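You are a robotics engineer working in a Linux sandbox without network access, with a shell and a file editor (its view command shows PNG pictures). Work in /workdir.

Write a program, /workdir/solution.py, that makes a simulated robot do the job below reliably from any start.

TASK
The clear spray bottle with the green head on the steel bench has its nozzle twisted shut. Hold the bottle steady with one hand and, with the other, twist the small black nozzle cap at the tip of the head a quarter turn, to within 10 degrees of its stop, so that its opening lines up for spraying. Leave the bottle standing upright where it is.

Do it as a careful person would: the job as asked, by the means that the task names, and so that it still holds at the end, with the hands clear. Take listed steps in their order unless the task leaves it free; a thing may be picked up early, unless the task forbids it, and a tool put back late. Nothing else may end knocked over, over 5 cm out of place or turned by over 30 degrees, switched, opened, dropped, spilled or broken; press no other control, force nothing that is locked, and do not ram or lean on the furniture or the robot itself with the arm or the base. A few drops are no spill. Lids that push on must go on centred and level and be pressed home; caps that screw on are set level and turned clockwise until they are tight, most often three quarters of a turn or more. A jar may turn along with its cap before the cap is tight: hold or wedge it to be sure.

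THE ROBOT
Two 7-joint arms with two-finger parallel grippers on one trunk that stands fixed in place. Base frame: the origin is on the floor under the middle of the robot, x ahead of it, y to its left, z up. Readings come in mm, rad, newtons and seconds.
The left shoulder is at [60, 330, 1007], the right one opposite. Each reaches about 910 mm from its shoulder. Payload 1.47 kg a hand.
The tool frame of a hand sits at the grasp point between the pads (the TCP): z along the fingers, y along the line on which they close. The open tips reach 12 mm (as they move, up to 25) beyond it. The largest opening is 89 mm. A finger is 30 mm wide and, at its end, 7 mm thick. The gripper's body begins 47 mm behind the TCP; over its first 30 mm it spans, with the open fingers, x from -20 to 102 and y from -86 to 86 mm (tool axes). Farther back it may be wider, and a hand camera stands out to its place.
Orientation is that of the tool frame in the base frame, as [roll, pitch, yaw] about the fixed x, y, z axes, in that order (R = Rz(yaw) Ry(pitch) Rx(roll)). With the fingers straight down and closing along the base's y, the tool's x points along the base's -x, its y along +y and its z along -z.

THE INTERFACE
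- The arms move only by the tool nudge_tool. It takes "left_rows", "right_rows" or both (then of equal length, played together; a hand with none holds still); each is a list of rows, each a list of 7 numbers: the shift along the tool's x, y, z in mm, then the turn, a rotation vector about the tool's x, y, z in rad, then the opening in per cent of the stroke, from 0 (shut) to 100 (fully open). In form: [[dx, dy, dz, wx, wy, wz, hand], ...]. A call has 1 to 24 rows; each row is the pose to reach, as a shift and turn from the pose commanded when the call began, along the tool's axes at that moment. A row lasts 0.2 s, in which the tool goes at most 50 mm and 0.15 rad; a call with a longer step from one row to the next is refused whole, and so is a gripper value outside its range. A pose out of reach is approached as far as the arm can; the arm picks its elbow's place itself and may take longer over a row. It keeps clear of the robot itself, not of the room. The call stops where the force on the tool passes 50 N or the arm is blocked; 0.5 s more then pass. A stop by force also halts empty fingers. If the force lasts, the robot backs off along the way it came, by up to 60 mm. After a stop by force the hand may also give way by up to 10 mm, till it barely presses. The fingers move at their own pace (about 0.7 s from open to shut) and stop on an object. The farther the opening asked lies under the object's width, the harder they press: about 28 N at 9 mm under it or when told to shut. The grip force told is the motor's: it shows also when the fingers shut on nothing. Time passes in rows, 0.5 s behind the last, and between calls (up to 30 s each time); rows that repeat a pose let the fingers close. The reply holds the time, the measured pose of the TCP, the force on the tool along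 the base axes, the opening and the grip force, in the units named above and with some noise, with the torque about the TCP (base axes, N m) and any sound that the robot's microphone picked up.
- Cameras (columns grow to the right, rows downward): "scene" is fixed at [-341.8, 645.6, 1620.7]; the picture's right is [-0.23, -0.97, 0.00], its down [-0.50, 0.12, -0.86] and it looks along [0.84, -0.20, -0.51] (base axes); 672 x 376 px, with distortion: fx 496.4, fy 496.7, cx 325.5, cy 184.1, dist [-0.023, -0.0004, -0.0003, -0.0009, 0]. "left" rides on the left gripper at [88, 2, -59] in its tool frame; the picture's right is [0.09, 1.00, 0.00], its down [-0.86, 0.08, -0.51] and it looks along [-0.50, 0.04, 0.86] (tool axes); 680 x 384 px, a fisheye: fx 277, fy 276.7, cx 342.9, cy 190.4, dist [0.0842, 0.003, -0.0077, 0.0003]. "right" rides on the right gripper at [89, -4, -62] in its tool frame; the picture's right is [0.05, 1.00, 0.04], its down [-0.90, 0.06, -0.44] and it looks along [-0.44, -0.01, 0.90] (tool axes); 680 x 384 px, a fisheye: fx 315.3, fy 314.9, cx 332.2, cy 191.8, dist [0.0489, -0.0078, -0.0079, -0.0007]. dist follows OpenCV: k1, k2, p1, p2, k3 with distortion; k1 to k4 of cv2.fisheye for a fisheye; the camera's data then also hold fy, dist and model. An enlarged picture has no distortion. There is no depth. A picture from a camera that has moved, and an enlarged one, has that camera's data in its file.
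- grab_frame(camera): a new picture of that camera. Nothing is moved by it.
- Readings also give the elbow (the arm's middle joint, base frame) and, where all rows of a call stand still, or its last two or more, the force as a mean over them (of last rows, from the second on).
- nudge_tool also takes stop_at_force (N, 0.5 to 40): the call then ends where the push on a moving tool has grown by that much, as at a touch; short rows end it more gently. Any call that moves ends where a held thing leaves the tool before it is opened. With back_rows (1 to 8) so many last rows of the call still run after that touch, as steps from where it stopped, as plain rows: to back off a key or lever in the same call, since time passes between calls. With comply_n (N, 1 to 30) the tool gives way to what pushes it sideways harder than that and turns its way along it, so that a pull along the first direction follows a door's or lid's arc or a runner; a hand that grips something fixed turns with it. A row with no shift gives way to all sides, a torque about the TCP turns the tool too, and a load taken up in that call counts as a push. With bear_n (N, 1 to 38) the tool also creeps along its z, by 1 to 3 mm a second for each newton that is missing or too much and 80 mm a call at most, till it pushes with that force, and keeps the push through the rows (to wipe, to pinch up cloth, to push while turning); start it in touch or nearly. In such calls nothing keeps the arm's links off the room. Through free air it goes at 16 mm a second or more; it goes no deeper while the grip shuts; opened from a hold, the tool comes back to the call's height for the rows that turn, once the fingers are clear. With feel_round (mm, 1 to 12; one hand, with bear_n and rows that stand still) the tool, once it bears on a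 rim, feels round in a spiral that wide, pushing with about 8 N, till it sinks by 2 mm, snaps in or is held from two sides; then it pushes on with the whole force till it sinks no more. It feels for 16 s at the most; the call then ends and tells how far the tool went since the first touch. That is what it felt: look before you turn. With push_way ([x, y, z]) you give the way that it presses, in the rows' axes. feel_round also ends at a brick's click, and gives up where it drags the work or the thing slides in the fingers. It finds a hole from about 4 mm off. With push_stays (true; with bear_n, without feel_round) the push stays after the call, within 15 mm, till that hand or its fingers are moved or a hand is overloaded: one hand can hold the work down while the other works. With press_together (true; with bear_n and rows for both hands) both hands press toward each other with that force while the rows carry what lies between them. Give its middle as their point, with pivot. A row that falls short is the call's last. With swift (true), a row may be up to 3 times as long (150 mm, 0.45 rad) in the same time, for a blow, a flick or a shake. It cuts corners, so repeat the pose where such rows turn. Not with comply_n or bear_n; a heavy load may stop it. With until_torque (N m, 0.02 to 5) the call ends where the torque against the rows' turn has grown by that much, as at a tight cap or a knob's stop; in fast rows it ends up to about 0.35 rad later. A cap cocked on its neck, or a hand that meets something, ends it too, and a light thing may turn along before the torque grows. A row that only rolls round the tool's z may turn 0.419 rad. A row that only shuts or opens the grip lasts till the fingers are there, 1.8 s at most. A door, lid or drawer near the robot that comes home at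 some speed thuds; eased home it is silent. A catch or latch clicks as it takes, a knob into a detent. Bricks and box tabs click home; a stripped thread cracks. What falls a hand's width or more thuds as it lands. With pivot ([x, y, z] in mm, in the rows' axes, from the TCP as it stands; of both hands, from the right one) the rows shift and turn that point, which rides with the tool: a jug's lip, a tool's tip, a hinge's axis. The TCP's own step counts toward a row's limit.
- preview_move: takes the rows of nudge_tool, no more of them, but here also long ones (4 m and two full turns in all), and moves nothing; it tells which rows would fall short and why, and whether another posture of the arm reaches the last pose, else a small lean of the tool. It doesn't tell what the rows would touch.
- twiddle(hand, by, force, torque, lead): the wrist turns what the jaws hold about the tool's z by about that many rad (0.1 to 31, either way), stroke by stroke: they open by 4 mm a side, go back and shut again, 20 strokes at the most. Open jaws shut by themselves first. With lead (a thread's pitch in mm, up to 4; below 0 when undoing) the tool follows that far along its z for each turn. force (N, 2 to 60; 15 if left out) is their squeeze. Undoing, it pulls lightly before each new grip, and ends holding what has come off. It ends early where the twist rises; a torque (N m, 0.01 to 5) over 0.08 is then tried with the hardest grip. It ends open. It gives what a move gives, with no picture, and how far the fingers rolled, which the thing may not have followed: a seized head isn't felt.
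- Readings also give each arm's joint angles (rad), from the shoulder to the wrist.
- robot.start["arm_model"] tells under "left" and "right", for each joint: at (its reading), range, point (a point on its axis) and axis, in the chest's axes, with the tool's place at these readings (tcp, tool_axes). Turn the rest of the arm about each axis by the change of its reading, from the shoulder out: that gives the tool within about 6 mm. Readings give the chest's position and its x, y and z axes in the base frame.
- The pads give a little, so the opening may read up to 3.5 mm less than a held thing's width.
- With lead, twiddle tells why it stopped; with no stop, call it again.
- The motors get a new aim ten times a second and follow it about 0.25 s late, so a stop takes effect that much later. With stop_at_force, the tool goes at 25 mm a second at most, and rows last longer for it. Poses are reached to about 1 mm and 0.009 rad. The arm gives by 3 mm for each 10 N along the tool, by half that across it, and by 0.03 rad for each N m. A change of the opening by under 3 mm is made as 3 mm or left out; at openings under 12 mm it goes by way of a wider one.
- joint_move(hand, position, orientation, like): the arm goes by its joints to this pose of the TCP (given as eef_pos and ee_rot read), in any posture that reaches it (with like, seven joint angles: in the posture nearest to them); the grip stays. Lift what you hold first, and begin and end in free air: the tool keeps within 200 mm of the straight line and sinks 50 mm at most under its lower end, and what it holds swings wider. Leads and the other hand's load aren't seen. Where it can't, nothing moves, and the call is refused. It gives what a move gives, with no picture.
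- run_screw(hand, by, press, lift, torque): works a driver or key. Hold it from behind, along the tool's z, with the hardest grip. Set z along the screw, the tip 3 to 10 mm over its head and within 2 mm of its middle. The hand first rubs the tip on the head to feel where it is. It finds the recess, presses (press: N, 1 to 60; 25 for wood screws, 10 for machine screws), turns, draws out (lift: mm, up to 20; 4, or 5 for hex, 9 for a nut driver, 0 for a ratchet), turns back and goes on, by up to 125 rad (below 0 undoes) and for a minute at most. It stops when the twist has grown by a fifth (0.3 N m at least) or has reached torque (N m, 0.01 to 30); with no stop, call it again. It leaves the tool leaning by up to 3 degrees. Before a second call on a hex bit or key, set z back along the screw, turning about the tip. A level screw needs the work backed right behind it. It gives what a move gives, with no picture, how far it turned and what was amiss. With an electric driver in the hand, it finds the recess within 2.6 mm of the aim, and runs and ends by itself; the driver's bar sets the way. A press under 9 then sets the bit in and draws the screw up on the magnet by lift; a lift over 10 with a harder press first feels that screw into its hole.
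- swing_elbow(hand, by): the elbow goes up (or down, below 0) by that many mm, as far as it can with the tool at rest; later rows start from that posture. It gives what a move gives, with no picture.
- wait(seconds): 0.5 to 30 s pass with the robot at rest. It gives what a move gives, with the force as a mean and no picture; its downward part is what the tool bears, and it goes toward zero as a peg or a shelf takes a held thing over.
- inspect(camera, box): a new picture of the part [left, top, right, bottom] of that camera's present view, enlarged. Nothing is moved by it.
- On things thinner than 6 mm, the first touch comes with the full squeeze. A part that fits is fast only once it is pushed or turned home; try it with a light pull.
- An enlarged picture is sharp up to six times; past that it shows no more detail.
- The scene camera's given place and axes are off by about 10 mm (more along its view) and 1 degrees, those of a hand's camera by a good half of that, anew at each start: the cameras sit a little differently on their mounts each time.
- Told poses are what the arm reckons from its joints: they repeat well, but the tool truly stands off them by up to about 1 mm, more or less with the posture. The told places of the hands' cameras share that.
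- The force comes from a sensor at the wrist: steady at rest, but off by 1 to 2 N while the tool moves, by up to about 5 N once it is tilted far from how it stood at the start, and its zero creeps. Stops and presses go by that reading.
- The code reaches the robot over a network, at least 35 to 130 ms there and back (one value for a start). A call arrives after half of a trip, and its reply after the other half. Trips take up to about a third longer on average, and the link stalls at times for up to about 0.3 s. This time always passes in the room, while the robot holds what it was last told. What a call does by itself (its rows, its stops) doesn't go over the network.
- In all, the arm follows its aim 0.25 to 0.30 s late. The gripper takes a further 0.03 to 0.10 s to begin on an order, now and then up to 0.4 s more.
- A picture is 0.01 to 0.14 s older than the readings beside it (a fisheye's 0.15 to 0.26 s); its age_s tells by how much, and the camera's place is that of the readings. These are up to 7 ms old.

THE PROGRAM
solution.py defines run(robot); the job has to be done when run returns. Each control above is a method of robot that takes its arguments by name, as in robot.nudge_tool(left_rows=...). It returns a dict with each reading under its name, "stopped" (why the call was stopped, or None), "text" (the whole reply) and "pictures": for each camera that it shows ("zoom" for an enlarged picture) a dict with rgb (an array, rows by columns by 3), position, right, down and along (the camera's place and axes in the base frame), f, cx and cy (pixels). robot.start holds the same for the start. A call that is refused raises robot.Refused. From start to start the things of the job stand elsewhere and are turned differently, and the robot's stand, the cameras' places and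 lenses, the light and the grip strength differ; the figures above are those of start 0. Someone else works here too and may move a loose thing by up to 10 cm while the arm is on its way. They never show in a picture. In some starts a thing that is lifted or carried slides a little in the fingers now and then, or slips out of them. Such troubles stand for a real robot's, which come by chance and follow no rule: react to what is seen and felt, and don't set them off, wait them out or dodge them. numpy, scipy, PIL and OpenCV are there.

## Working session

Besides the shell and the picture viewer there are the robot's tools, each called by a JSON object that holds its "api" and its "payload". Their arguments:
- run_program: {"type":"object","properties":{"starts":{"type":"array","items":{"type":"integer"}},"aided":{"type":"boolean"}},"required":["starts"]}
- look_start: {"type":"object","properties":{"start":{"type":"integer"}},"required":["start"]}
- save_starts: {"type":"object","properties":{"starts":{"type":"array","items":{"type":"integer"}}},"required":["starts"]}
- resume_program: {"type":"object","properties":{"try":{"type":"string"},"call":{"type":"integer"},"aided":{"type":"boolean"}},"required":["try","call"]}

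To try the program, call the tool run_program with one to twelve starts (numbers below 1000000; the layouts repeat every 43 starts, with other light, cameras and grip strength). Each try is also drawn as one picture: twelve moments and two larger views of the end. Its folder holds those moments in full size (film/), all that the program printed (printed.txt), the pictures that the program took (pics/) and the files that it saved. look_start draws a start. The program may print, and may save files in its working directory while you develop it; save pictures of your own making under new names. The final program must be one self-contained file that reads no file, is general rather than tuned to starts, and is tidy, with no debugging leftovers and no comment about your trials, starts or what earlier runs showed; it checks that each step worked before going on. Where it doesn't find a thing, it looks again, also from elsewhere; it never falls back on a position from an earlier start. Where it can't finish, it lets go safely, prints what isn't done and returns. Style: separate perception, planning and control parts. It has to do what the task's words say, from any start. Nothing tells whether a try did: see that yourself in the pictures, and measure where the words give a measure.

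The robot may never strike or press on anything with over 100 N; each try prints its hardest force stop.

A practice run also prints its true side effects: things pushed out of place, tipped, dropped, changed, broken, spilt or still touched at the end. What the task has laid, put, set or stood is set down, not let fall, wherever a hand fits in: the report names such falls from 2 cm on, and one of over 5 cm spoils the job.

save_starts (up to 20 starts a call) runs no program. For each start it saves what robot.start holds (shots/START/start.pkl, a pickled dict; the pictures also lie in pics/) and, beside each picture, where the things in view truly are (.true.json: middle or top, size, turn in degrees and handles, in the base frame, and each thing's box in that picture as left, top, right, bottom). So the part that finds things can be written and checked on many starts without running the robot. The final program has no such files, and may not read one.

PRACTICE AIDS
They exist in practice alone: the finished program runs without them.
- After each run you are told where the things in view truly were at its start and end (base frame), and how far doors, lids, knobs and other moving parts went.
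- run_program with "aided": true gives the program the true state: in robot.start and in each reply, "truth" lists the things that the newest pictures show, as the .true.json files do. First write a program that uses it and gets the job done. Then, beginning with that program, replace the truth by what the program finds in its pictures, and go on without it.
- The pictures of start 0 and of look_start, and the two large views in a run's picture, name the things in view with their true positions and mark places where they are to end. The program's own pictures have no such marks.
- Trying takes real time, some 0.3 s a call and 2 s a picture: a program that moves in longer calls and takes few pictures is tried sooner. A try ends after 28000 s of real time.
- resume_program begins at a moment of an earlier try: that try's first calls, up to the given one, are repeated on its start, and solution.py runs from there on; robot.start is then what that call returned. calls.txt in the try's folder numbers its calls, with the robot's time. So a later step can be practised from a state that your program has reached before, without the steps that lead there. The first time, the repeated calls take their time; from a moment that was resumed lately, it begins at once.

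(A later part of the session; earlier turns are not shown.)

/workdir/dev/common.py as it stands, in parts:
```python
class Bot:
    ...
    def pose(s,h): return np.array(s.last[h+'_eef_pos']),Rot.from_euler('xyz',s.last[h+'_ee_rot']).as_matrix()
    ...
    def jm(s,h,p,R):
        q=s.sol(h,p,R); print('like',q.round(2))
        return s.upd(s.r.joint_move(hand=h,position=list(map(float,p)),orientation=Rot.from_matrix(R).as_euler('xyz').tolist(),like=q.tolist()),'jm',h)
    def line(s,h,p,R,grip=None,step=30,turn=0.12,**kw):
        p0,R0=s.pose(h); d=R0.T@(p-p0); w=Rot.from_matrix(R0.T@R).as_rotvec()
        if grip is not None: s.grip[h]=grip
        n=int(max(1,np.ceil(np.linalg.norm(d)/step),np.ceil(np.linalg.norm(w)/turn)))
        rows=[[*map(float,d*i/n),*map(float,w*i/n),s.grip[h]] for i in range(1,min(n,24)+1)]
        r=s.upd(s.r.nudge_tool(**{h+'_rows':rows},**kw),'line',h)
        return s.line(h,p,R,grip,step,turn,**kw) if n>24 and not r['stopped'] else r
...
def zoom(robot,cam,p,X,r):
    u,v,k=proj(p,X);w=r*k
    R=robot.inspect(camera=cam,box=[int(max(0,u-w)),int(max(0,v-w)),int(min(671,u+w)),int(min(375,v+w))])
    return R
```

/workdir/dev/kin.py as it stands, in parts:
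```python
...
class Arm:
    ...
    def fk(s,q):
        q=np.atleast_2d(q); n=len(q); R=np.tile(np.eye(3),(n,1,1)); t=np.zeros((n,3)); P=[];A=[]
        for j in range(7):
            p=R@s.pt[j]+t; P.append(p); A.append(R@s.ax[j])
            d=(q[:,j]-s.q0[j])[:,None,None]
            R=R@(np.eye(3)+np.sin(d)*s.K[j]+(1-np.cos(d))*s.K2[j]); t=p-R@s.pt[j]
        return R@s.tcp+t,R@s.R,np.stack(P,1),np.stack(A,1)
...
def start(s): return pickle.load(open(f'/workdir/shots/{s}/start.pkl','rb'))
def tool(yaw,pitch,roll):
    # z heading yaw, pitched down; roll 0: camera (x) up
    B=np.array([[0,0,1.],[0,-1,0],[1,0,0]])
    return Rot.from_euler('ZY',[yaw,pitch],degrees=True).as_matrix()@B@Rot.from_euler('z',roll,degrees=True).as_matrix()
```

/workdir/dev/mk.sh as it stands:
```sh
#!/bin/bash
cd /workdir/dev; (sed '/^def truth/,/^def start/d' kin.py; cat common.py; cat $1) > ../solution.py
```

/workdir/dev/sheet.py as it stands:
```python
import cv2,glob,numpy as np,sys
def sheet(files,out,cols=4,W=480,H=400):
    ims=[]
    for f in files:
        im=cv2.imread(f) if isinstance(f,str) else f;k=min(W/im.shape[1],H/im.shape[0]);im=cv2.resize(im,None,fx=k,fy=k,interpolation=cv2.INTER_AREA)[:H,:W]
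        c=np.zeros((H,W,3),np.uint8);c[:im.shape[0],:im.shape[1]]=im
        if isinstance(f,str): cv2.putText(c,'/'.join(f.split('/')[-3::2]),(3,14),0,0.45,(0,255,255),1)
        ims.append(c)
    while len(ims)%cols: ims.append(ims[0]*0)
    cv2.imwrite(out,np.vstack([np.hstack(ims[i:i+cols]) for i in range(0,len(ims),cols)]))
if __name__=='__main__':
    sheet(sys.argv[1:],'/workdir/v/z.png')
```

View /workdir/v/z.png

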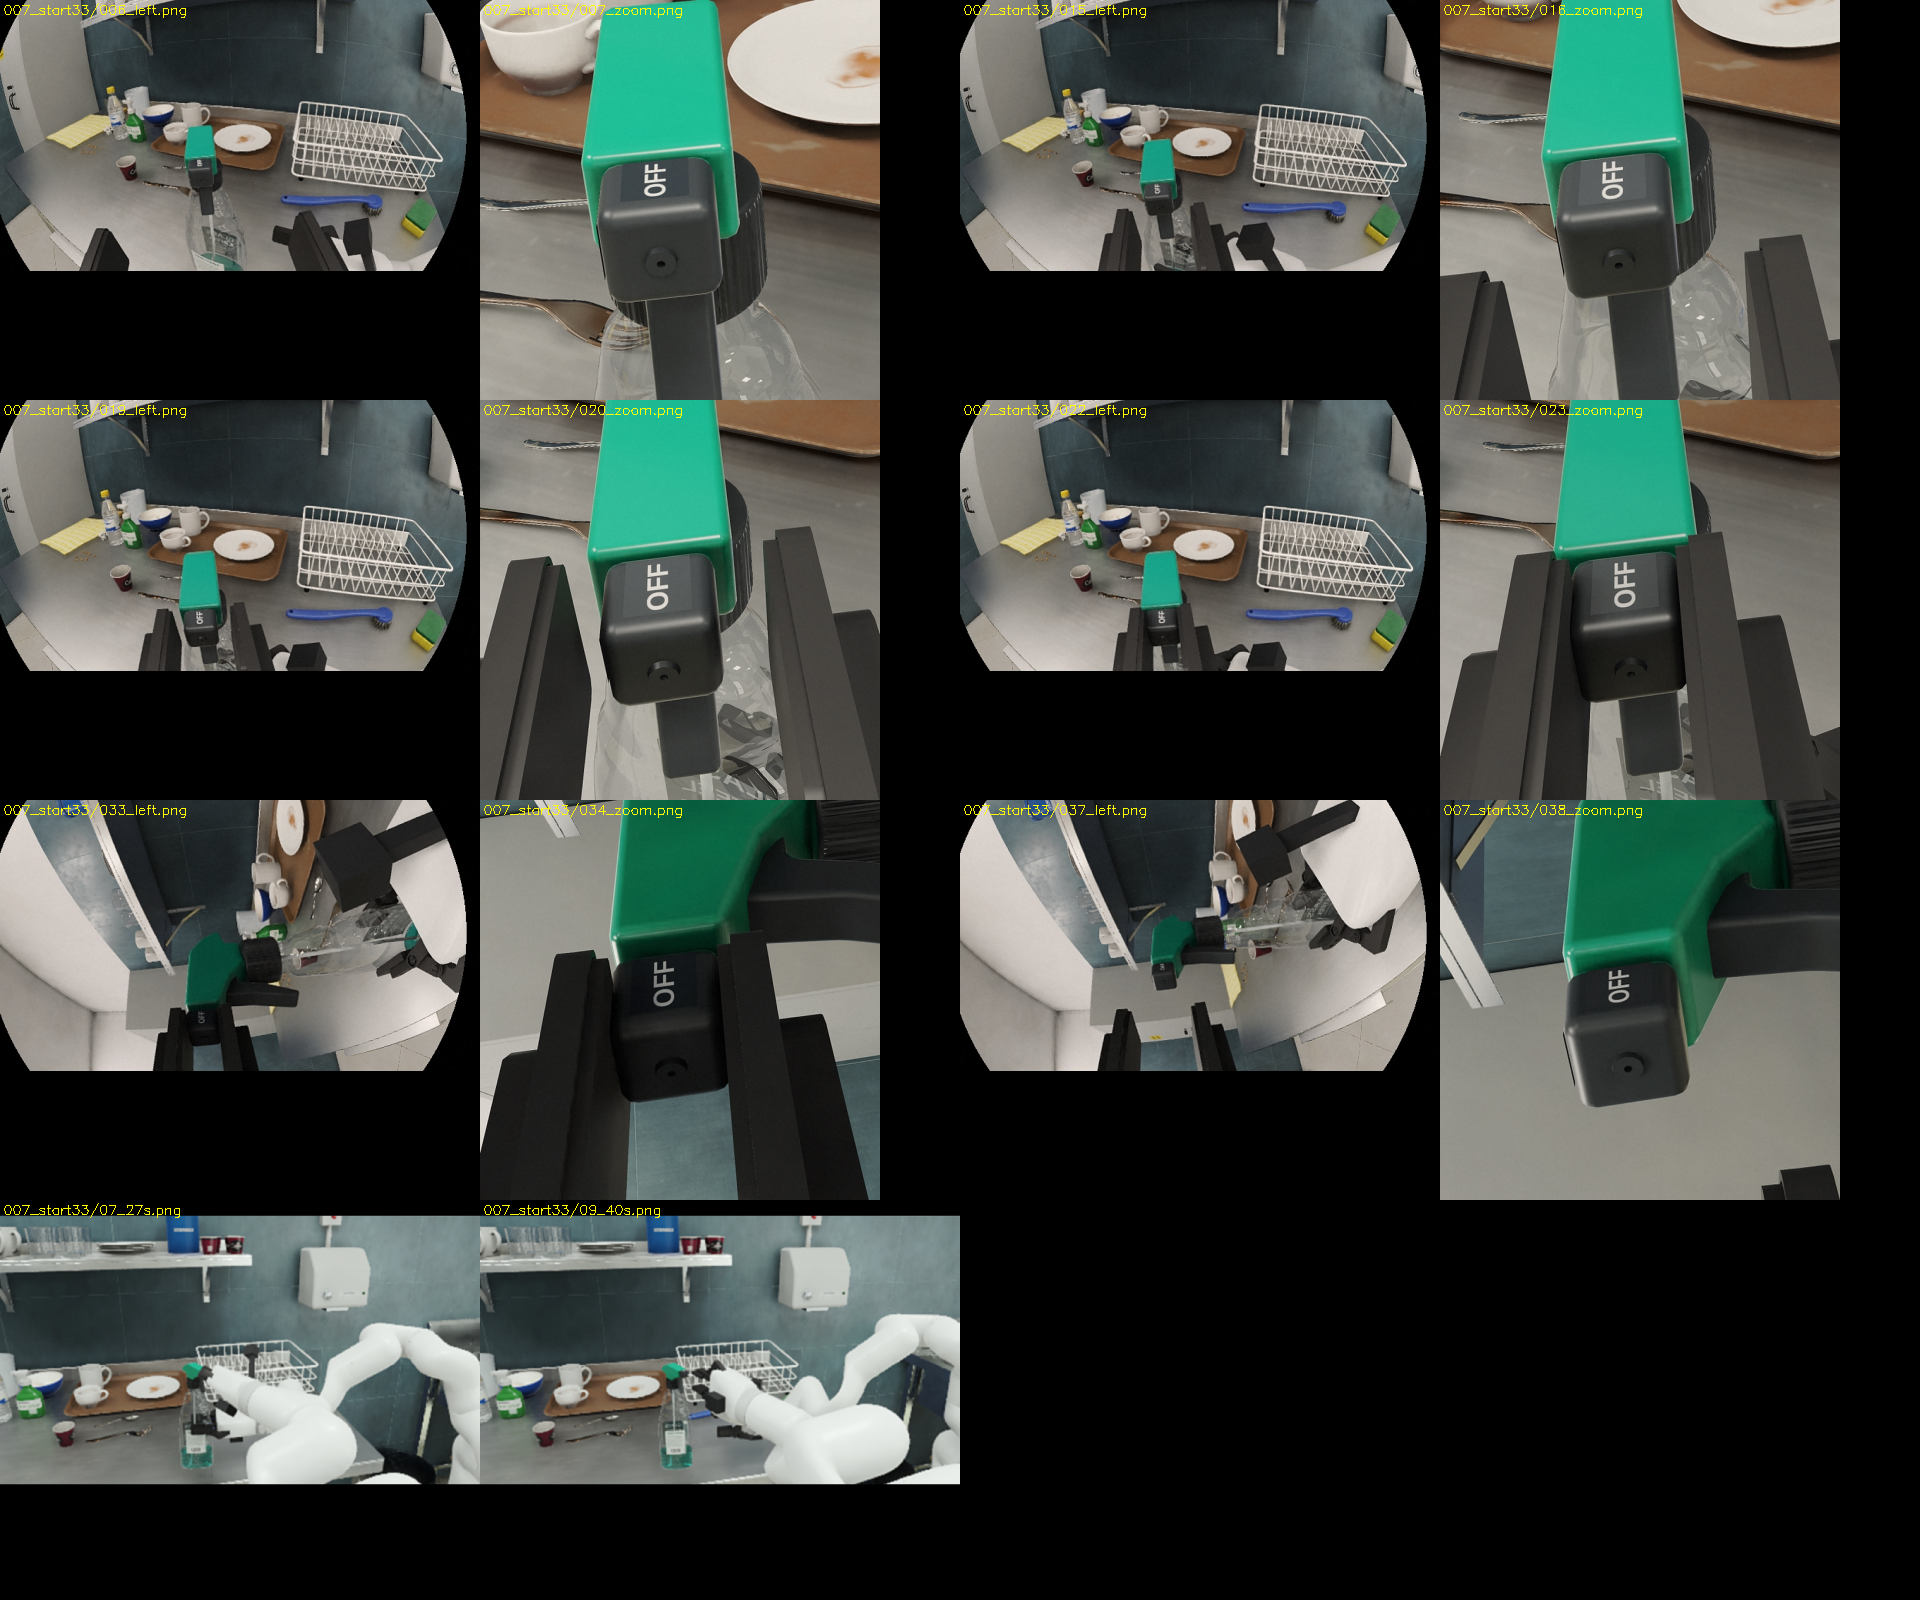

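```bash
cd /workdir/dev; cat > t1.py <<'E'
from kin import *
np.set_printoptions(precision=1,suppress=True,linewidth=200)
st=start(33);a=Arm(st,'left');ar=Arm(st,'right')
print(ar.fk(np.array([0.415, 0.035, -0.136, 2.299, 2.637, 0.829, -2.777]))[2])
q0=np.array([0.667,-0.086,0.07,1.018,0.009,2.21,-2.4])
for q1 in ([0.68,-0.03,0.08,2.29,0.62,-0.79,-0.46],[-0.621, 0.642, 1.773, 2.175, 0.731, -1.171, -1.176]):
    p,R,P,A=a.fk(np.linspace(q0,q1,11))
    d=(p[-1]-p[0]);d/=np.linalg.norm(d)
    print(np.hstack([p,np.linalg.norm(np.cross(p-p[0],d),axis=1)[:,None],P[:,5],P[:,6]]))
for s in range(0,60,3):
    st=start(s)
    o=[]
    for h in('left','right'):
        p=st['pictures'][h];R=Rot.from_euler('xyz',st[h+'_ee_rot']).as_matrix()
        o+=[R.T@(p['position']-st[h+'_eef_pos']),100*R.T@p['along'],100*R.T@p['right']]
    print(s,*o)
E
python3 t1.py
```

```text
[[[  60.  -330.1 1006.8]
  [  60.  -330.1 1006.8]
  [  69.4 -325.9 1299.6]
  [ 119.8 -311.5 1297.8]
  [ 409.5 -229.3 1117.1]
  [ 409.5 -229.3 1117.1]
  [ 503.1 -192.7 1045.8]]]
[[ 302.9  104.  1322.8    0.   247.2  155.5 1569.6  303.1  104.  1472.6]
 [ 347.    41.6 1306.5   49.5  272.8  131.8 1536.8  334.9   64.9 1454. ]
 [ 385.7  -14.7 1293.5   94.6  295.   111.1 1499.9  362.6   32.  1433.9]
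 [ 421.1  -61.  1283.3  131.1  313.2   93.8 1459.5  386.9    7.1 1412.2]
 [ 454.8  -94.3 1274.9  155.6  327.4   80.1 1416.3  408.2   -8.6 1388.6]
 [ 487.3 -112.  1266.9  165.5  337.1   70.4 1371.1  426.1  -14.5 1362.7]
 [ 517.6 -112.8 1258.   159.5  342.4   64.7 1324.7  439.6  -10.4 1334.6]
 [ 543.7  -96.5 1247.4  137.4  343.1   63.2 1277.9  447.3    3.  1304.4]
 [ 562.2  -64.5 1235.2  101.   339.3   65.9 1231.5  447.8   24.6 1272.9]
 [ 569.6  -19.3 1222.5   53.6  331.1   72.7 1186.4  439.4   52.3 1241.4]
 [ 562.9   34.6 1211.2    0.   318.6   83.6 1143.2  421.4   83.8 1211.2]]
[[ 302.9  104.  1322.8    0.   247.2  155.5 1569.6  303.1  104.  1472.6]
 [ 354.2    9.1 1287.1   78.2  289.   101.7 1519.2  346.3   32.5 1434.9]
 [ 394.7  -74.3 1252.4  148.5  326.1   60.9 1461.4  383.6  -24.  1393. ]
 [ 428.4 -140.9 1224.   204.4  355.2   32.4 1400.7  414.9  -63.4 1351.4]
 [ 459.8 -186.5 1204.8  240.1  374.2   14.9 1341.8  440.6  -84.9 1313.1]
 [ 491.4 -208.1 1194.7  252.2  382.6    6.3 1288.7  460.2  -88.9 1280. ]
 [ 522.8 -204.1 1191.6  239.7  380.7    4.8 1244.9  472.5  -76.9 1252.9]
 [ 550.6 -174.8 1192.9  204.   370.2    8.9 1212.4  476.1  -50.9 1232.2]
 [ 569.6 -122.5 1196.7  148.7  353.    17.9 1191.9  469.1  -13.6 1218.4]
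 [ 574.6  -51.3 1202.8   78.8  330.8   31.4 1182.5  450.5   32.2 1211.7]
 [ 561.1   33.8 1211.5    0.   305.1   49.6 1182.2  419.9   83.5 1211.5]]
0 [ 88.7   2.6 -59.7] [-50.5   4.2  86.2] [ 9.2 99.6  0.6] [ 89.9  -3.6 -62.4] [-44.2  -1.1  89.7] [ 5.3 99.8  3.8]
3 [ 83.1  -3.3 -57.1] [-50.5  -5.9  86.1] [-6.2 99.8  3.2] [ 92.4  -2.3 -61.3] [-52.3  -0.9  85.2] [ -0.6 100.    0.6]
6 [ 92.9   2.2 -57.4] [-50.5  -5.5  86.1] [-3.8 99.8  4.1] [ 91.7   6.7 -56.8] [-49.7   1.4  86.8] [ 6.9 99.7  2.4]
9 [ 88.5  -2.8 -61.4] [-59.   -6.1  80.5] [-1.  99.8  6.9] [ 88.   -2.9 -57.9] [-50.2   4.9  86.3] [ 9.4 99.6 -0.1]
12 [ 92.6   5.1 -61.3] [-45.6   6.4  88.8] [ 7.3 99.7 -3.4] [ 86.8   5.6 -57.6] [-52.8  -0.1  84.9] [ -2.3 100.   -1.3]
15 [ 88.5  -5.4 -61.8] [-49.2  -5.3  86.9] [ 3.3 99.6  8. ] [ 95.2   1.7 -61.2] [-46.2   5.   88.5] [-0.5 99.8 -5.9]
18 [ 88.4  -3.3 -58.3] [-53.4   1.6  84.5] [-5.9 99.7 -5.6] [ 94.6   3.  -59.5] [-52.2  -5.3  85.1] [-5.3 99.8  2.9]
21 [ 87.4   3.4 -60. ] [-58.7   5.8  80.7] [ -4.6  99.3 -10.5] [ 90.6   4.6 -57.1] [-48.9  -5.9  87. ] [-0.3 99.8  6.6]
24 [ 91.7   1.8 -62. ] [-56.    6.4  82.6] [ 4.1 99.8 -5. ] [ 93.8   0.5 -63.4] [-54.2   2.9  84. ] [ 9.7 99.5  2.8]
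27 [ 90.1  -4.  -58.2] [-57.5  -6.5  81.5] [ 1.3 99.6  8.8] [ 95.2  -3.4 -61.9] [-45.8   3.9  88.8] [-3.4 99.7 -6.2]
30 [ 88.5  -2.5 -60.6] [-49.2  -1.4  87. ] [-6.2 99.8 -1.8] [ 93.2   6.3 -60.9] [-52.    2.3  85.4] [  0.9 100.   -2.1]
33 [ 92.5   6.  -59.8] [-44.7   6.9  89.2] [ -4.4  99.4 -10. ] [ 86.3  -4.4 -62.1] [-50.8   2.6  86.1] [ 9.7 99.5  2.7]
36 [ 92.7   2.2 -62.1] [-55.6  -0.2  83.1] [  2.4 100.    1.9] [ 86.5   6.2 -60.1] [-47.1  -5.8  88. ] [-8.3 99.6  2.1]
39 [ 93.4   6.  -61.5] [-57.1   1.4  82. ] [ 8.8 99.5  4.5] [ 87.4  -4.  -61.9] [-53.9   4.2  84.1] [-4.  99.6 -7.5]
42 [ 89.5   3.5 -62.6] [-52.6   4.5  84.9] [-0.4 99.8 -5.6] [ 89.8   0.7 -57.9] [-54.    0.5  84.2] [  0.5 100.   -0.3]
45 [ 96.    0.5 -63.4] [-44.3  -1.5  89.6] [  0.5 100.    2. ] [ 87.6   0.6 -61.2] [-46.3   6.7  88.4] [-2.7 99.6 -9. ]
48 [ 91.7  -4.7 -63.8] [-50.9  -3.   86. ] [ 0.2 99.9  3.6] [ 85.4   0.8 -60.5] [-55.6  -5.3  82.9] [ 5.5 99.3 10. ]
51 [ 89.2   4.9 -62.1] [-53.6   0.7  84.4] [ -0.2 100.   -0.9] [ 86.6  -0.7 -60.3] [-44.8  -6.6  89.2] [-8.1 99.6  3.3]
54 [ 90.6   0.7 -63.8] [-46.2  -2.5  88.6] [-4.1 99.9  0.7] [ 92.2   5.5 -61.6] [-50.5   3.6  86.3] [-2.7 99.8 -5.8]
57 [ 88.7   1.2 -62.7] [-48.4  -5.6  87.3] [-1.8 99.8  5.4] [ 90.8  -1.1 -61.6] [-48.1   5.6  87.5] [ 5.4 99.8 -3.4]
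```

```bash
cd /workdir/dev; cat > e2.py <<'E'
def run(robot):
    import warnings; warnings.simplefilter('ignore')
    B=Bot(robot); rng=np.random.default_rng(1)
    p,R=B.pose('right'); B.line('right',np.array([250,-600,1350.]),R)
    p0,R0=B.pose('left')
    B.jm('left',np.array([561.6, 34.2, 1212.0]),tool(37+123.7+180,0,0))
    B.jm('left',p0,R0)
    for i in range(10):
        try:
            B.jm('left',rng.uniform([350,0,1350],[600,400,1400]),tool(rng.uniform(-90,50),0,rng.choice([0,-90])))
            B.jm('left',p0+[0,0,30],R0)
        except Exception as e: print('ERR',e)
E
./mk.sh e2.py
```

```text
(no output)
```

{"api": "run_program", "payload": {"starts": [33], "aided": true}}

```text
start 33: the program ran to its end; ended at 14 s after 13 calls; force stops 0; side effects: none; picture: runs/008_start33/film.png
truly, at the start (base frame, mm): spray bottle middle [727.0, -24.0, 1046.0], turned 37.0 degrees; spray nozzle middle [675.0, -6.0, 1212.0], turned to 0.0 degrees (shut 0.0, open 90.0); spray trigger middle [693.0, -12.0, 1181.0], turned to -0.0 degrees (shut 0.0, open 20.0); spray head middle [722.0, -22.0, 1189.0], turned 37.0 degrees
truly, at the end (base frame, mm): spray bottle middle [727.0, -24.0, 1046.0], turned 37.0 degrees; spray nozzle middle [675.0, -6.0, 1212.0], turned to 0.0 degrees (shut 0.0, open 90.0); spray trigger middle [693.0, -12.0, 1181.0], turned to -0.0 degrees (shut 0.0, open 20.0)
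truly, parts that move: spray nozzle turns from 0 (shut) to 90 (open) degrees: 0 at the start, 0 to 0 on the way, 0 at the end; spray trigger turns from 0 (shut) to 20 (open) degrees: -0 at the start, -0 to -0 on the way, -0 at the end
line right t 3.8 [256.6, -532.7, 1346.0] F [-0.4, 0.0, 0.1] T [-0.01, -0.05, 0.01] op 88.8 0.0 q [1.496, -0.682, -0.565, 0.833, -0.997, 2.728, -3.06] stop None
like [ 0.68 -0.03  0.08  2.29  0.62 -0.79 -0.46]
jm left t 8.5 [561.1, 33.4, 1211.7] F [-1.3, -1.6, 0.5] T [0.02, 0.09, 0.27] op 88.8 0.0 q [-0.616, 0.642, 1.772, 2.171, 0.737, -1.175, -1.18] stop None
like [-0.62  0.42  2.11  0.98 -0.5   2.32 -1.96]
jm left t 13.3 [303.4, 104.6, 1323.5] F [0.1, -0.4, 0.2] T [0.06, 0.0, 0.0] op 88.8 0.0 q [-0.635, 0.419, 2.124, 0.984, -0.496, 2.318, -1.967] stop None
like [-1.26  1.17  2.55  2.3  -2.35  2.14  1.2 ]
ERR it found no way there; nothing moved
like [-1.3   1.7   2.75  2.36 -1.89  1.33  0.71]
ERR it found no way there; nothing moved
like [-1.69  1.7   2.69  2.38 -0.99  0.82  0.23]
ERR it found no way there; nothing moved
like [-0.67  1.83  2.85  2.43 -2.05  1.58  2.22]
ERR it found no way there; nothing moved
like [-0.89  1.58  2.65  2.26 -1.73  1.06  0.67]
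ERR it found no way there; nothing moved
like [-1.55  1.3   2.28  1.94 -1.7   0.63  0.6 ]
ERR it found no way there; nothing moved
like [-0.51  1.32  2.63  2.22 -2.31  1.8   1.01]
ERR it found no way there; nothing moved
like [-1.07  1.03  2.47  2.13 -2.36  2.13  1.22]
ERR it found no way there; nothing moved
like [-1.32  1.68  2.56  2.22 -0.53  0.85 -0.26]
ERR it found no way there; nothing moved
like [-0.45  0.31  1.44  1.51  1.26 -1.46 -0.02]
ERR it found no way there; nothing moved
```

```bash
cd /workdir; cat $(ls -d runs/* | tail -1)/printed.txt | sed 's/ F .* q / q /'
```

```text
line right t 3.8 [256.6, -532.7, 1346.0] q [1.496, -0.682, -0.565, 0.833, -0.997, 2.728, -3.06] stop None
like [ 0.68 -0.03  0.08  2.29  0.62 -0.79 -0.46]
jm left t 8.5 [561.1, 33.4, 1211.7] q [-0.616, 0.642, 1.772, 2.171, 0.737, -1.175, -1.18] stop None
like [-0.62  0.42  2.11  0.98 -0.5   2.32 -1.96]
jm left t 13.3 [303.4, 104.6, 1323.5] q [-0.635, 0.419, 2.124, 0.984, -0.496, 2.318, -1.967] stop None
like [-1.26  1.17  2.55  2.3  -2.35  2.14  1.2 ]
ERR it found no way there; nothing moved
like [-1.3   1.7   2.75  2.36 -1.89  1.33  0.71]
ERR it found no way there; nothing moved
like [-1.69  1.7   2.69  2.38 -0.99  0.82  0.23]
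ERR it found no way there; nothing moved
like [-0.67  1.83  2.85  2.43 -2.05  1.58  2.22]
ERR it found no way there; nothing moved
like [-0.89  1.58  2.65  2.26 -1.73  1.06  0.67]
ERR it found no way there; nothing moved
like [-1.55  1.3   2.28  1.94 -1.7   0.63  0.6 ]
ERR it found no way there; nothing moved
like [-0.51  1.32  2.63  2.22 -2.31  1.8   1.01]
ERR it found no way there; nothing moved
like [-1.07  1.03  2.47  2.13 -2.36  2.13  1.22]
ERR it found no way there; nothing moved
like [-1.32  1.68  2.56  2.22 -0.53  0.85 -0.26]
ERR it found no way there; nothing moved
like [-0.45  0.31  1.44  1.51  1.26 -1.46 -0.02]
ERR it found no way there; nothing moved
```

```bash
cd /workdir/dev; cat > t1.py <<'E'
from kin import *
import re
np.set_printoptions(precision=2,suppress=True,linewidth=200)
st=start(33);a=Arm(st,'left');ar=Arm(st,'right')
def rep(a,q0,q1):
    p,R,P,A=a.fk(np.linspace(q0,q1,21))
    d=(p[-1]-p[0]);L=np.linalg.norm(d);d/=L
    t=np.clip((p-p[0])@d,0,L)
    dev=np.linalg.norm(p-p[0]-t[:,None]*d,axis=1)
    dev2=np.linalg.norm(p-np.linspace(p[0],p[-1],21),axis=1)
    w=Rot.from_matrix(R[0].T@R[-1]).as_rotvec()
    S=R[0]@Rot.from_rotvec(np.linspace(0,1,21)[:,None]*w).as_matrix()
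    od=Rot.from_matrix(S.transpose(0,2,1)@R).magnitude()
    print(np.array(q1),'dev %.0f %.0f sink %.0f ori %.2f'%(dev.max(),dev2.max(),min(p[0,2],p[-1,2])-p[:,2].min(),od.max()),p[-1],P[-1,5],P[-1,3])
rep(ar,st['right_joint angles'],[0.415, 0.035, -0.136, 2.299, 2.637, 0.829, -2.777])
q0=np.array([0.667,-0.086,0.07,1.018,0.009,2.21,-2.4])
rep(a,q0,[0.68,-0.03,0.08,2.29,0.62,-0.79,-0.46]);rep(a,q0,[-0.621, 0.642, 1.773, 2.175, 0.731, -1.171, -1.176])
q0=[-0.635, 0.419, 2.124, 0.984, -0.496, 2.318, -1.967]
rep(a,[-0.621, 0.642, 1.773, 2.175, 0.731, -1.171, -1.176],q0)
for l in [l for l in open('../runs/008_start33/printed.txt') if l.startswith('like')][2:]:
    rep(a,q0,[float(x) for x in re.findall(r'-?\d+\.\d*',l)])
print(st['right_joint angles'])
E
python3 t1.py
```

```text
[ 0.41  0.04 -0.14  2.3   2.64  0.83 -2.78] dev 216 260 sink 0 ori 0.86 [ 622.94 -102.87 1045.57] [ 409.47 -229.34 1117.14] [ 119.78 -311.51 1297.81]
[ 0.68 -0.03  0.08  2.29  0.62 -0.79 -0.46] dev 166 189 sink 0 ori 0.22 [ 562.88   34.64 1211.2 ] [ 318.64   83.59 1143.23] [  91.05  299.3  1301.23]
[-0.62  0.64  1.77  2.17  0.73 -1.17 -1.18] dev 252 292 sink 20 ori 0.35 [ 561.15   33.76 1211.51] [ 305.11   49.58 1182.16] [ 225.64  385.25 1247.73]
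[-0.64  0.42  2.12  0.98 -0.5   2.32 -1.97] dev 290 293 sink 0 ori 0.56 [ 304.08  104.77 1323.28] [ 273.98  176.06 1569.6 ] [ 162.09  349.67 1285.64]
[-1.26  1.17  2.55  2.3  -2.35  2.14  1.2 ] dev 114 130 sink 67 ori 3.11 [ 479.16  380.37 1357.08] [ 249.72  265.2  1329.36] [ 165.06  561.6  1161.22]
[-1.3   1.7   2.75  2.36 -1.89  1.33  0.71] dev 151 154 sink 69 ori 0.68 [ 456.58  330.8  1370.14] [ 226.95  434.13 1312.99] [ 158.58  610.52 1017.18]
[-1.69  1.7   2.69  2.38 -0.99  0.82  0.23] dev 151 152 sink 53 ori 0.42 [ 357.97  299.88 1374.8 ] [ 192.95  484.59 1301.84] [  47.35  627.16 1015.89]
[-0.67  1.83  2.85  2.43 -2.05  1.58  2.22] dev 130 131 sink 78 ori 3.01 [ 429.88  182.59 1354.04] [ 247.85  356.01 1295.2 ] [301.31 501.91 980.32]
[-0.89  1.58  2.65  2.26 -1.73  1.06  0.67] dev 136 143 sink 53 ori 0.63 [ 400.21  107.53 1389.2 ] [ 280.98  328.32 1328.26] [ 263.79  542.28 1050.38]
[-1.55  1.3   2.28  1.94 -1.7   0.63  0.6 ] dev 134 159 sink 27 ori 0.71 [ 594.54  383.4  1385.95] [ 366.65  486.8  1322.34] [ 105.39  602.2  1118.09]
[-0.51  1.32  2.63  2.22 -2.31  1.8   1.01] dev 124 127 sink 56 ori 0.91 [ 418.25   64.52 1399.89] [ 203.37  201.36 1357.77] [ 310.19  440.44 1123.85]
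[-1.07  1.03  2.47  2.13 -2.36  2.13  1.22] dev 100 116 sink 51 ori 3.13 [ 505.3   310.8  1382.55] [ 268.03  212.57 1355.53] [ 198.98  515.98 1192.85]
[-1.32  1.68  2.56  2.22 -0.53  0.85 -0.26] dev 110 117 sink 46 ori 0.25 [ 359.44  213.48 1374.06] [ 302.75  454.19 1299.81] [ 161.28  609.5  1018.47]
[-0.45  0.31  1.44  1.51  1.26 -1.46 -0.02] dev 359 377 sink 0 ori 2.98 [ 562.27  236.91 1363.88] [ 378.99   55.04 1363.78] [ 168.9   324.75 1283.71]
[0.663, -0.096, 0.07, 1.03, 0.009, 2.208, -2.405]
```

View /workdir/v/s1.png

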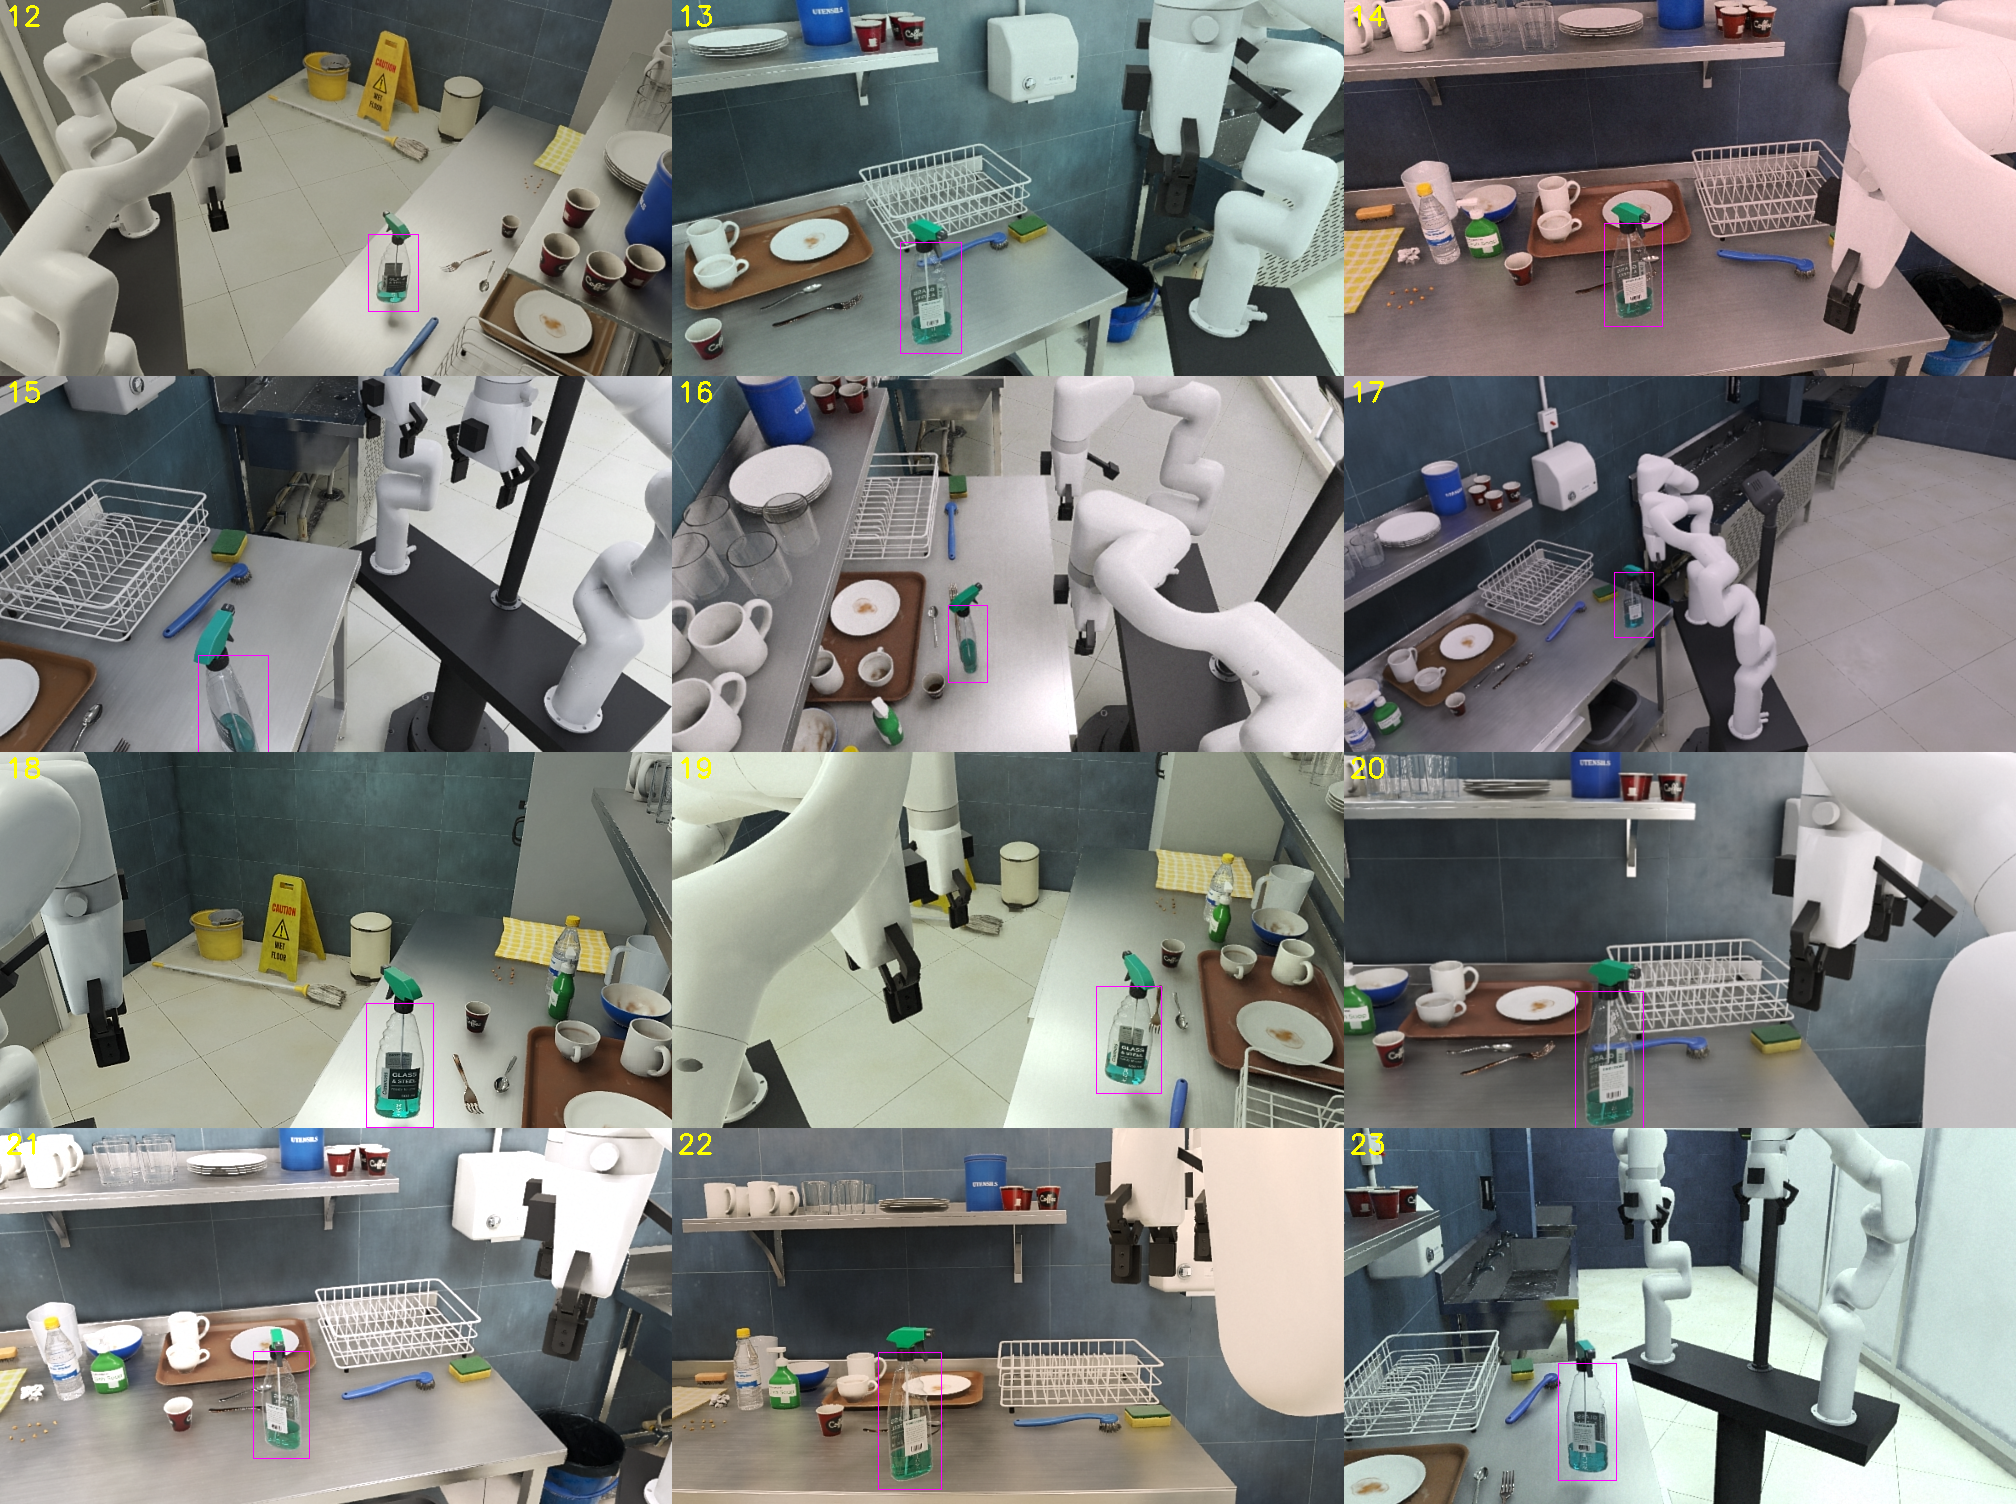

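```bash
cd /workdir/dev; cat > e3.py <<'E'
def run(robot):
    import warnings; warnings.simplefilter('ignore')
    B=Bot(robot); T={t['name']:t for t in robot.start['truth']}
    b=T['spray bottle'];n=T['spray nozzle'];c=np.array(b['centre']);N=np.array(n['centre']);yaw=b['yaw'];nd=yaw+123.7
    H=np.array([*(c[:2]*.8+N[:2]*.2),N[2]-18]); log=[];views=[]
    def go(h,p,R,legs=4):
        p0,R0=B.pose(h); w=Rot.from_matrix(R0.T@R).as_rotvec()
        for i in range(1,legs+1):
            q=B.q(h); r=B.line(h,p0+(p-p0)*i/legs,R0@Rot.from_rotvec(w*i/legs).as_matrix(),step=40,turn=0.14); log.append((h,q,B.q(h)))
    def view(h,whole=False):
        p=robot.grab_frame(camera=h)['pictures'][h]
        z=zoom(robot,h,p,H,68)['pictures']['zoom']; views.append(dict(cam=h,pic=z,pose=B.pose(h),kind='head'))
        if whole: views.append(dict(cam=h,pic=zoom(robot,h,p,c+[0,0,20],175)['pictures']['zoom'],pose=B.pose(h),kind='whole'))
    def at(X,az,el,d,roll):
        R=tool(az,el,roll)@Rot.from_euler('y',22,degrees=True).as_matrix()
        return X-tool(az,el,0)[:,2]*d-R@[90,0,-60],R
    go('right',np.array([330,-330,1330.]),tool(10,55,180))
    view('right')
    go('left',np.array([330,230,1330.]),tool(-30,55,180)); view('left')
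    go('right',*at(H,nd-90,50,200,180)); view('right')
    go('right',*at(H,nd-90,0,200,180)); view('right')
    go('right',*at(H,nd-90,0,200,180+60)); view('right')
    go('right',*at(H,nd-90,0,200,180+120)); view('right')
    go('right',*at(c+[0,0,20],yaw+90,0,260,180+90)); view('right',True)
    go('left',*at(H,nd+180,55,200,180)); view('left')
    go('left',*at(H,nd+180,55,200,270)); view('left')
    go('left',*at(H,nd+180,30,200,360)); view('left')
    go('left',*at(H,nd+180,0,200,270)); view('left')
    go('left',*at(H,nd+180-30,0,200,270)); view('left')
    go('left',*at(H,nd+180,-25,200,180)); view('left')
    go('left',*at(c+[0,0,20],yaw,0,260,270)); view('left',True)
    pickle.dump(dict(log=log,views=views,T=T),open('data.pkl','wb'))
E
./mk.sh e3.py
```

```text
(no output)
```

{"api": "run_program", "payload": {"starts": [38,12], "aided": true}}

```text
start 38: the program ran to its end; ended at 73 s after 86 calls; force stops 0; side effects: none; picture: runs/009_start38/film.png
truly, at the start (base frame, mm): spray bottle middle [656.0, -5.0, 1032.0], turned -12.0 degrees; spray nozzle middle [636.0, 46.0, 1198.0], turned to 0.0 degrees (shut 0.0, open 90.0); spray trigger middle [643.0, 29.0, 1167.0], turned to -0.0 degrees (shut 0.0, open 20.0); spray head middle [654.0, 0.0, 1175.0], turned -12.0 degrees
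truly, at the end (base frame, mm): spray bottle middle [656.0, -5.0, 1032.0], turned -12.0 degrees; spray nozzle middle [636.0, 46.0, 1198.0], turned to 0.0 degrees (shut 0.0, open 90.0); spray head middle [654.0, 0.0, 1175.0], turned -12.0 degrees; spray trigger middle [643.0, 29.0, 1167.0], turned to -0.0 degrees (shut 0.0, open 20.0); dish brush middle [692.0, -340.0, 922.0], turned -164.0 degrees; used fork middle [902.0, -93.0, 912.0], turned -127.0 degrees; used teaspoon middle [996.0, -142.0, 908.0], turned -147.0 degrees
truly, parts that move: spray nozzle turns from 0 (shut) to 90 (open) degrees: 0 at the start, 0 to 0 on the way, 0 at the end; spray trigger turns from 0 (shut) to 20 (open) degrees: -0 at the start, -0 to -0 on the way, -0 at the end
.5, -2.4] T [-0.31, -0.17, 0.25] op 88.8 0.0 q [2.068, -1.7, -1.208, 2.114, -1.258, 0.436, 0.175] stop None
line left t 54.2 [580.4, 103.8, 1180.8] F [-1.5, -0.2, -2.2] T [-0.27, -0.19, 0.23] op 88.8 0.0 q [2.009, -1.531, -1.33, 2.162, -1.587, 0.175, 0.963] stop None
line left t 55.4 [566.7, 94.3, 1180.8] F [-1.7, 0.1, -2.3] T [-0.27, -0.22, 0.23] op 88.8 0.1 q [2.039, -1.651, -1.257, 2.201, -2.051, 0.328, 1.747] stop None
line left t 56.8 [554.5, 85.8, 1180.8] F [-1.5, -0.5, -2.3] T [-0.24, -0.25, 0.23] op 88.8 0.2 q [2.07, -1.74, -1.169, 2.297, -2.258, 0.576, 2.311] stop None
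line left t 57.8 [567.9, 94.7, 1178.5] F [-2.0, 0.2, -2.6] T [-0.3, -0.23, 0.28] op 88.8 0.1 q [2.051, -1.695, -1.237, 2.208, -1.953, 0.379, 2.025] stop None
line left t 58.8 [580.9, 105.5, 1181.4] F [-1.8, -0.5, -2.2] T [-0.28, -0.17, 0.3] op 88.8 0.2 q [2.046, -1.67, -1.255, 2.164, -1.466, 0.326, 1.555] stop None
line left t 59.8 [594.1, 113.9, 1180.1] F [-1.6, -0.6, -2.3] T [-0.32, -0.14, 0.29] op 88.8 0.1 q [2.11, -1.806, -1.176, 2.094, -1.182, 0.485, 1.204] stop None
line left t 60.8 [607.8, 122.9, 1180.7] F [-1.5, -0.8, -1.8] T [-0.27, -0.07, 0.29] op 88.8 0.1 q [2.173, -1.838, -1.107, 1.965, -0.923, 0.66, 0.956] stop None
line left t 62.3 [607.6, 123.1, 1182.0] F [-1.3, -0.9, -2.1] T [-0.31, -0.09, 0.26] op 88.8 0.1 q [2.105, -1.733, -1.192, 2.018, -0.775, 0.511, 1.264] stop None
line left t 63.6 [606.3, 122.9, 1185.3] F [-1.6, -0.4, -2.6] T [-0.37, -0.11, 0.29] op 88.8 0.0 q [2.068, -1.67, -1.232, 2.059, -0.672, 0.408, 1.595] stop None
line left t 64.8 [605.6, 122.0, 1185.8] F [-1.2, -0.6, -2.4] T [-0.34, -0.12, 0.21] op 88.8 0.0 q [2.019, -1.559, -1.278, 2.114, -0.525, 0.281, 1.899] stop None
line left t 66.1 [605.8, 122.5, 1188.7] F [-1.4, -0.6, -2.0] T [-0.29, -0.11, 0.25] op 88.8 0.1 q [1.986, -1.464, -1.292, 2.15, -0.382, 0.199, 2.218] stop None
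line left t 67.9 [573.6, 84.3, 1154.3] F [-1.8, -0.1, -2.3] T [-0.25, -0.27, 0.24] op 88.8 0.0 q [1.827, -0.813, -1.346, 2.389, -0.384, -0.262, 2.327] stop None
line left t 69.3 [541.0, 47.7, 1119.7] F [-1.3, 0.6, -2.4] T [-0.18, -0.36, 0.05] op 88.8 0.3 q [1.187, -0.183, -0.548, 2.519, 0.281, -0.548, 2.072] stop None
line left t 70.8 [508.7, 8.5, 1086.8] F [-1.9, 1.2, -2.8] T [-0.08, -0.45, -0.12] op 88.8 0.1 q [1.225, 0.173, -0.187, 2.269, 1.173, -0.97, 1.299] stop None
line left t 72.3 [476.3, -29.5, 1051.7] F [-1.6, 1.3, -2.5] T [0.08, -0.38, -0.23] op 88.8 0.1 q [1.295, 0.621, -0.133, 1.876, 1.443, -1.386, 0.941] stop None

start 12: the program ran to its end; ended at 70 s after 86 calls; force stops 0; side effects: rack is still touched; picture: runs/009_start12/film.png
truly, at the start (base frame, mm): spray bottle middle [705.0, -199.0, 908.0], turned -16.0 degrees; spray nozzle middle [690.0, -153.0, 1053.0], turned to 0.0 degrees (shut 0.0, open 90.0); spray head middle [704.0, -194.0, 1033.0], turned -16.0 degrees; spray trigger middle [695.0, -169.0, 1026.0], turned to -0.0 degrees (shut 0.0, open 20.0)
truly, at the end (base frame, mm): spray bottle middle [705.0, -199.0, 908.0], turned -16.0 degrees; spray nozzle middle [690.0, -153.0, 1053.0], turned to 0.0 degrees (shut 0.0, open 90.0); spray trigger middle [695.0, -169.0, 1026.0], turned to -0.0 degrees (shut 0.0, open 20.0); spray head middle [704.0, -194.0, 1033.0], turned -16.0 degrees; dish brush middle [694.0, -366.0, 812.0], turned -143.0 degrees; sponge middle [532.0, -498.0, 809.0]; used fork middle [950.0, -143.0, 804.0], turned -168.0 degrees; used teaspoon middle [980.0, -209.0, 800.0], turned -134.0 degrees; dish rack middle [802.0, -624.0, 852.0], turned -142.0 degrees; clean paper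 cup middle [798.0, -548.0, 1293.0], turned -62.0 degrees; clean paper cup middle [895.0, -469.0, 1293.0], turned -5.0 degrees
truly, parts that move: spray nozzle turns from 0 (shut) to 90 (open) degrees: 0 at the start, 0 to 0 on the way, 0 at the end; spray trigger turns from 0 (shut) to 20 (open) degrees: -0 at the start, -0 to -0 on the way, -0 at the end
 [-0.2, -0.05, -0.02] op 88.7 0.1 q [2.585, -1.428, -1.621, 1.89, -0.202, -0.138, -0.855] stop None
line left t 51.7 [636.9, -86.6, 1036.6] F [0.0, 0.7, -0.4] T [-0.09, 0.0, -0.1] op 88.7 0.0 q [2.625, -1.492, -1.573, 1.974, -0.045, -0.367, -0.674] stop None
line left t 52.9 [623.8, -94.7, 1035.6] F [-0.1, 0.7, -0.8] T [-0.14, -0.04, -0.11] op 88.7 0.0 q [2.69, -1.58, -1.491, 2.019, 0.094, -0.581, -0.497] stop None
line left t 54.1 [610.9, -103.0, 1035.2] F [-0.2, 0.7, -0.5] T [-0.1, -0.02, -0.11] op 88.7 0.1 q [2.801, -1.703, -1.358, 2.025, 0.211, -0.822, -0.342] stop None
line left t 55.3 [624.7, -94.6, 1035.2] F [-0.4, 0.5, -0.6] T [-0.12, -0.03, -0.05] op 88.7 0.0 q [2.697, -1.653, -1.386, 1.998, 0.316, -0.572, -0.368] stop None
line left t 56.9 [637.0, -86.2, 1035.1] F [-0.3, 0.9, -0.9] T [-0.17, -0.05, -0.09] op 88.7 0.1 q [2.615, -1.527, -1.456, 1.929, 0.436, -0.281, -0.363] stop None
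line left t 58.5 [653.5, -77.3, 1035.5] F [0.0, 0.7, -0.7] T [-0.16, -0.02, -0.11] op 88.7 0.1 q [2.581, -1.431, -1.538, 1.817, 0.466, 0.009, -0.328] stop None
line left t 59.6 [665.7, -67.9, 1035.2] F [-0.2, 0.7, -0.4] T [-0.11, 0.0, -0.04] op 88.7 0.0 q [2.588, -1.365, -1.623, 1.681, 0.447, 0.295, -0.253] stop None
line left t 61.0 [665.2, -69.2, 1036.5] F [0.0, 0.5, -0.8] T [-0.17, -0.01, -0.08] op 88.7 0.1 q [2.588, -1.356, -1.621, 1.686, 0.606, 0.283, -0.007] stop None
line left t 62.3 [664.8, -68.2, 1040.2] F [-0.5, 0.9, -0.6] T [-0.14, -0.01, -0.03] op 88.7 0.0 q [2.583, -1.337, -1.613, 1.7, 0.764, 0.246, 0.241] stop None
line left t 63.5 [663.9, -70.0, 1041.5] F [-0.2, 0.5, -0.8] T [-0.16, -0.02, -0.06] op 88.7 0.0 q [2.588, -1.311, -1.611, 1.707, 0.925, 0.211, 0.503] stop None
line left t 64.7 [664.6, -68.9, 1042.7] F [0.0, 0.6, -1.5] T [-0.24, -0.04, -0.1] op 88.7 0.0 q [2.588, -1.285, -1.607, 1.709, 1.084, 0.175, 0.771] stop None
line left t 66.3 [629.1, -104.1, 1014.7] F [-0.1, 1.1, -0.6] T [-0.13, -0.03, -0.13] op 88.7 0.1 q [2.829, -1.689, -1.223, 1.843, 0.714, -0.754, 0.426] stop None
line left t 67.8 [601.0, -133.5, 991.0] F [-0.2, 1.0, -0.6] T [-0.12, -0.05, -0.16] op 88.7 0.0 q [3.058, -1.45, -1.506, 1.826, 0.44, -1.114, 0.709] stop None
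line left t 68.6 [600.3, -134.1, 990.0] F [-0.2, 0.7, -0.4] T [-0.08, -0.02, -0.1] op 88.7 0.1 q [3.056, -1.37, -1.58, 1.834, 0.456, -1.084, 0.803] stop None
line left t 69.4 [600.4, -134.1, 990.1] F [-0.4, 0.7, -0.8] T [-0.11, -0.06, -0.09] op 88.7 0.2 q [3.056, -1.372, -1.578, 1.834, 0.456, -1.084, 0.803] stop None
```

```bash
cd /workdir; ls runs/009_start38; python3 dev/sheet.py runs/009_start38/pics/*zoom.png
```

```text
calls.txt
data.pkl
film
film.png
pics
printed.txt
solution.py
```

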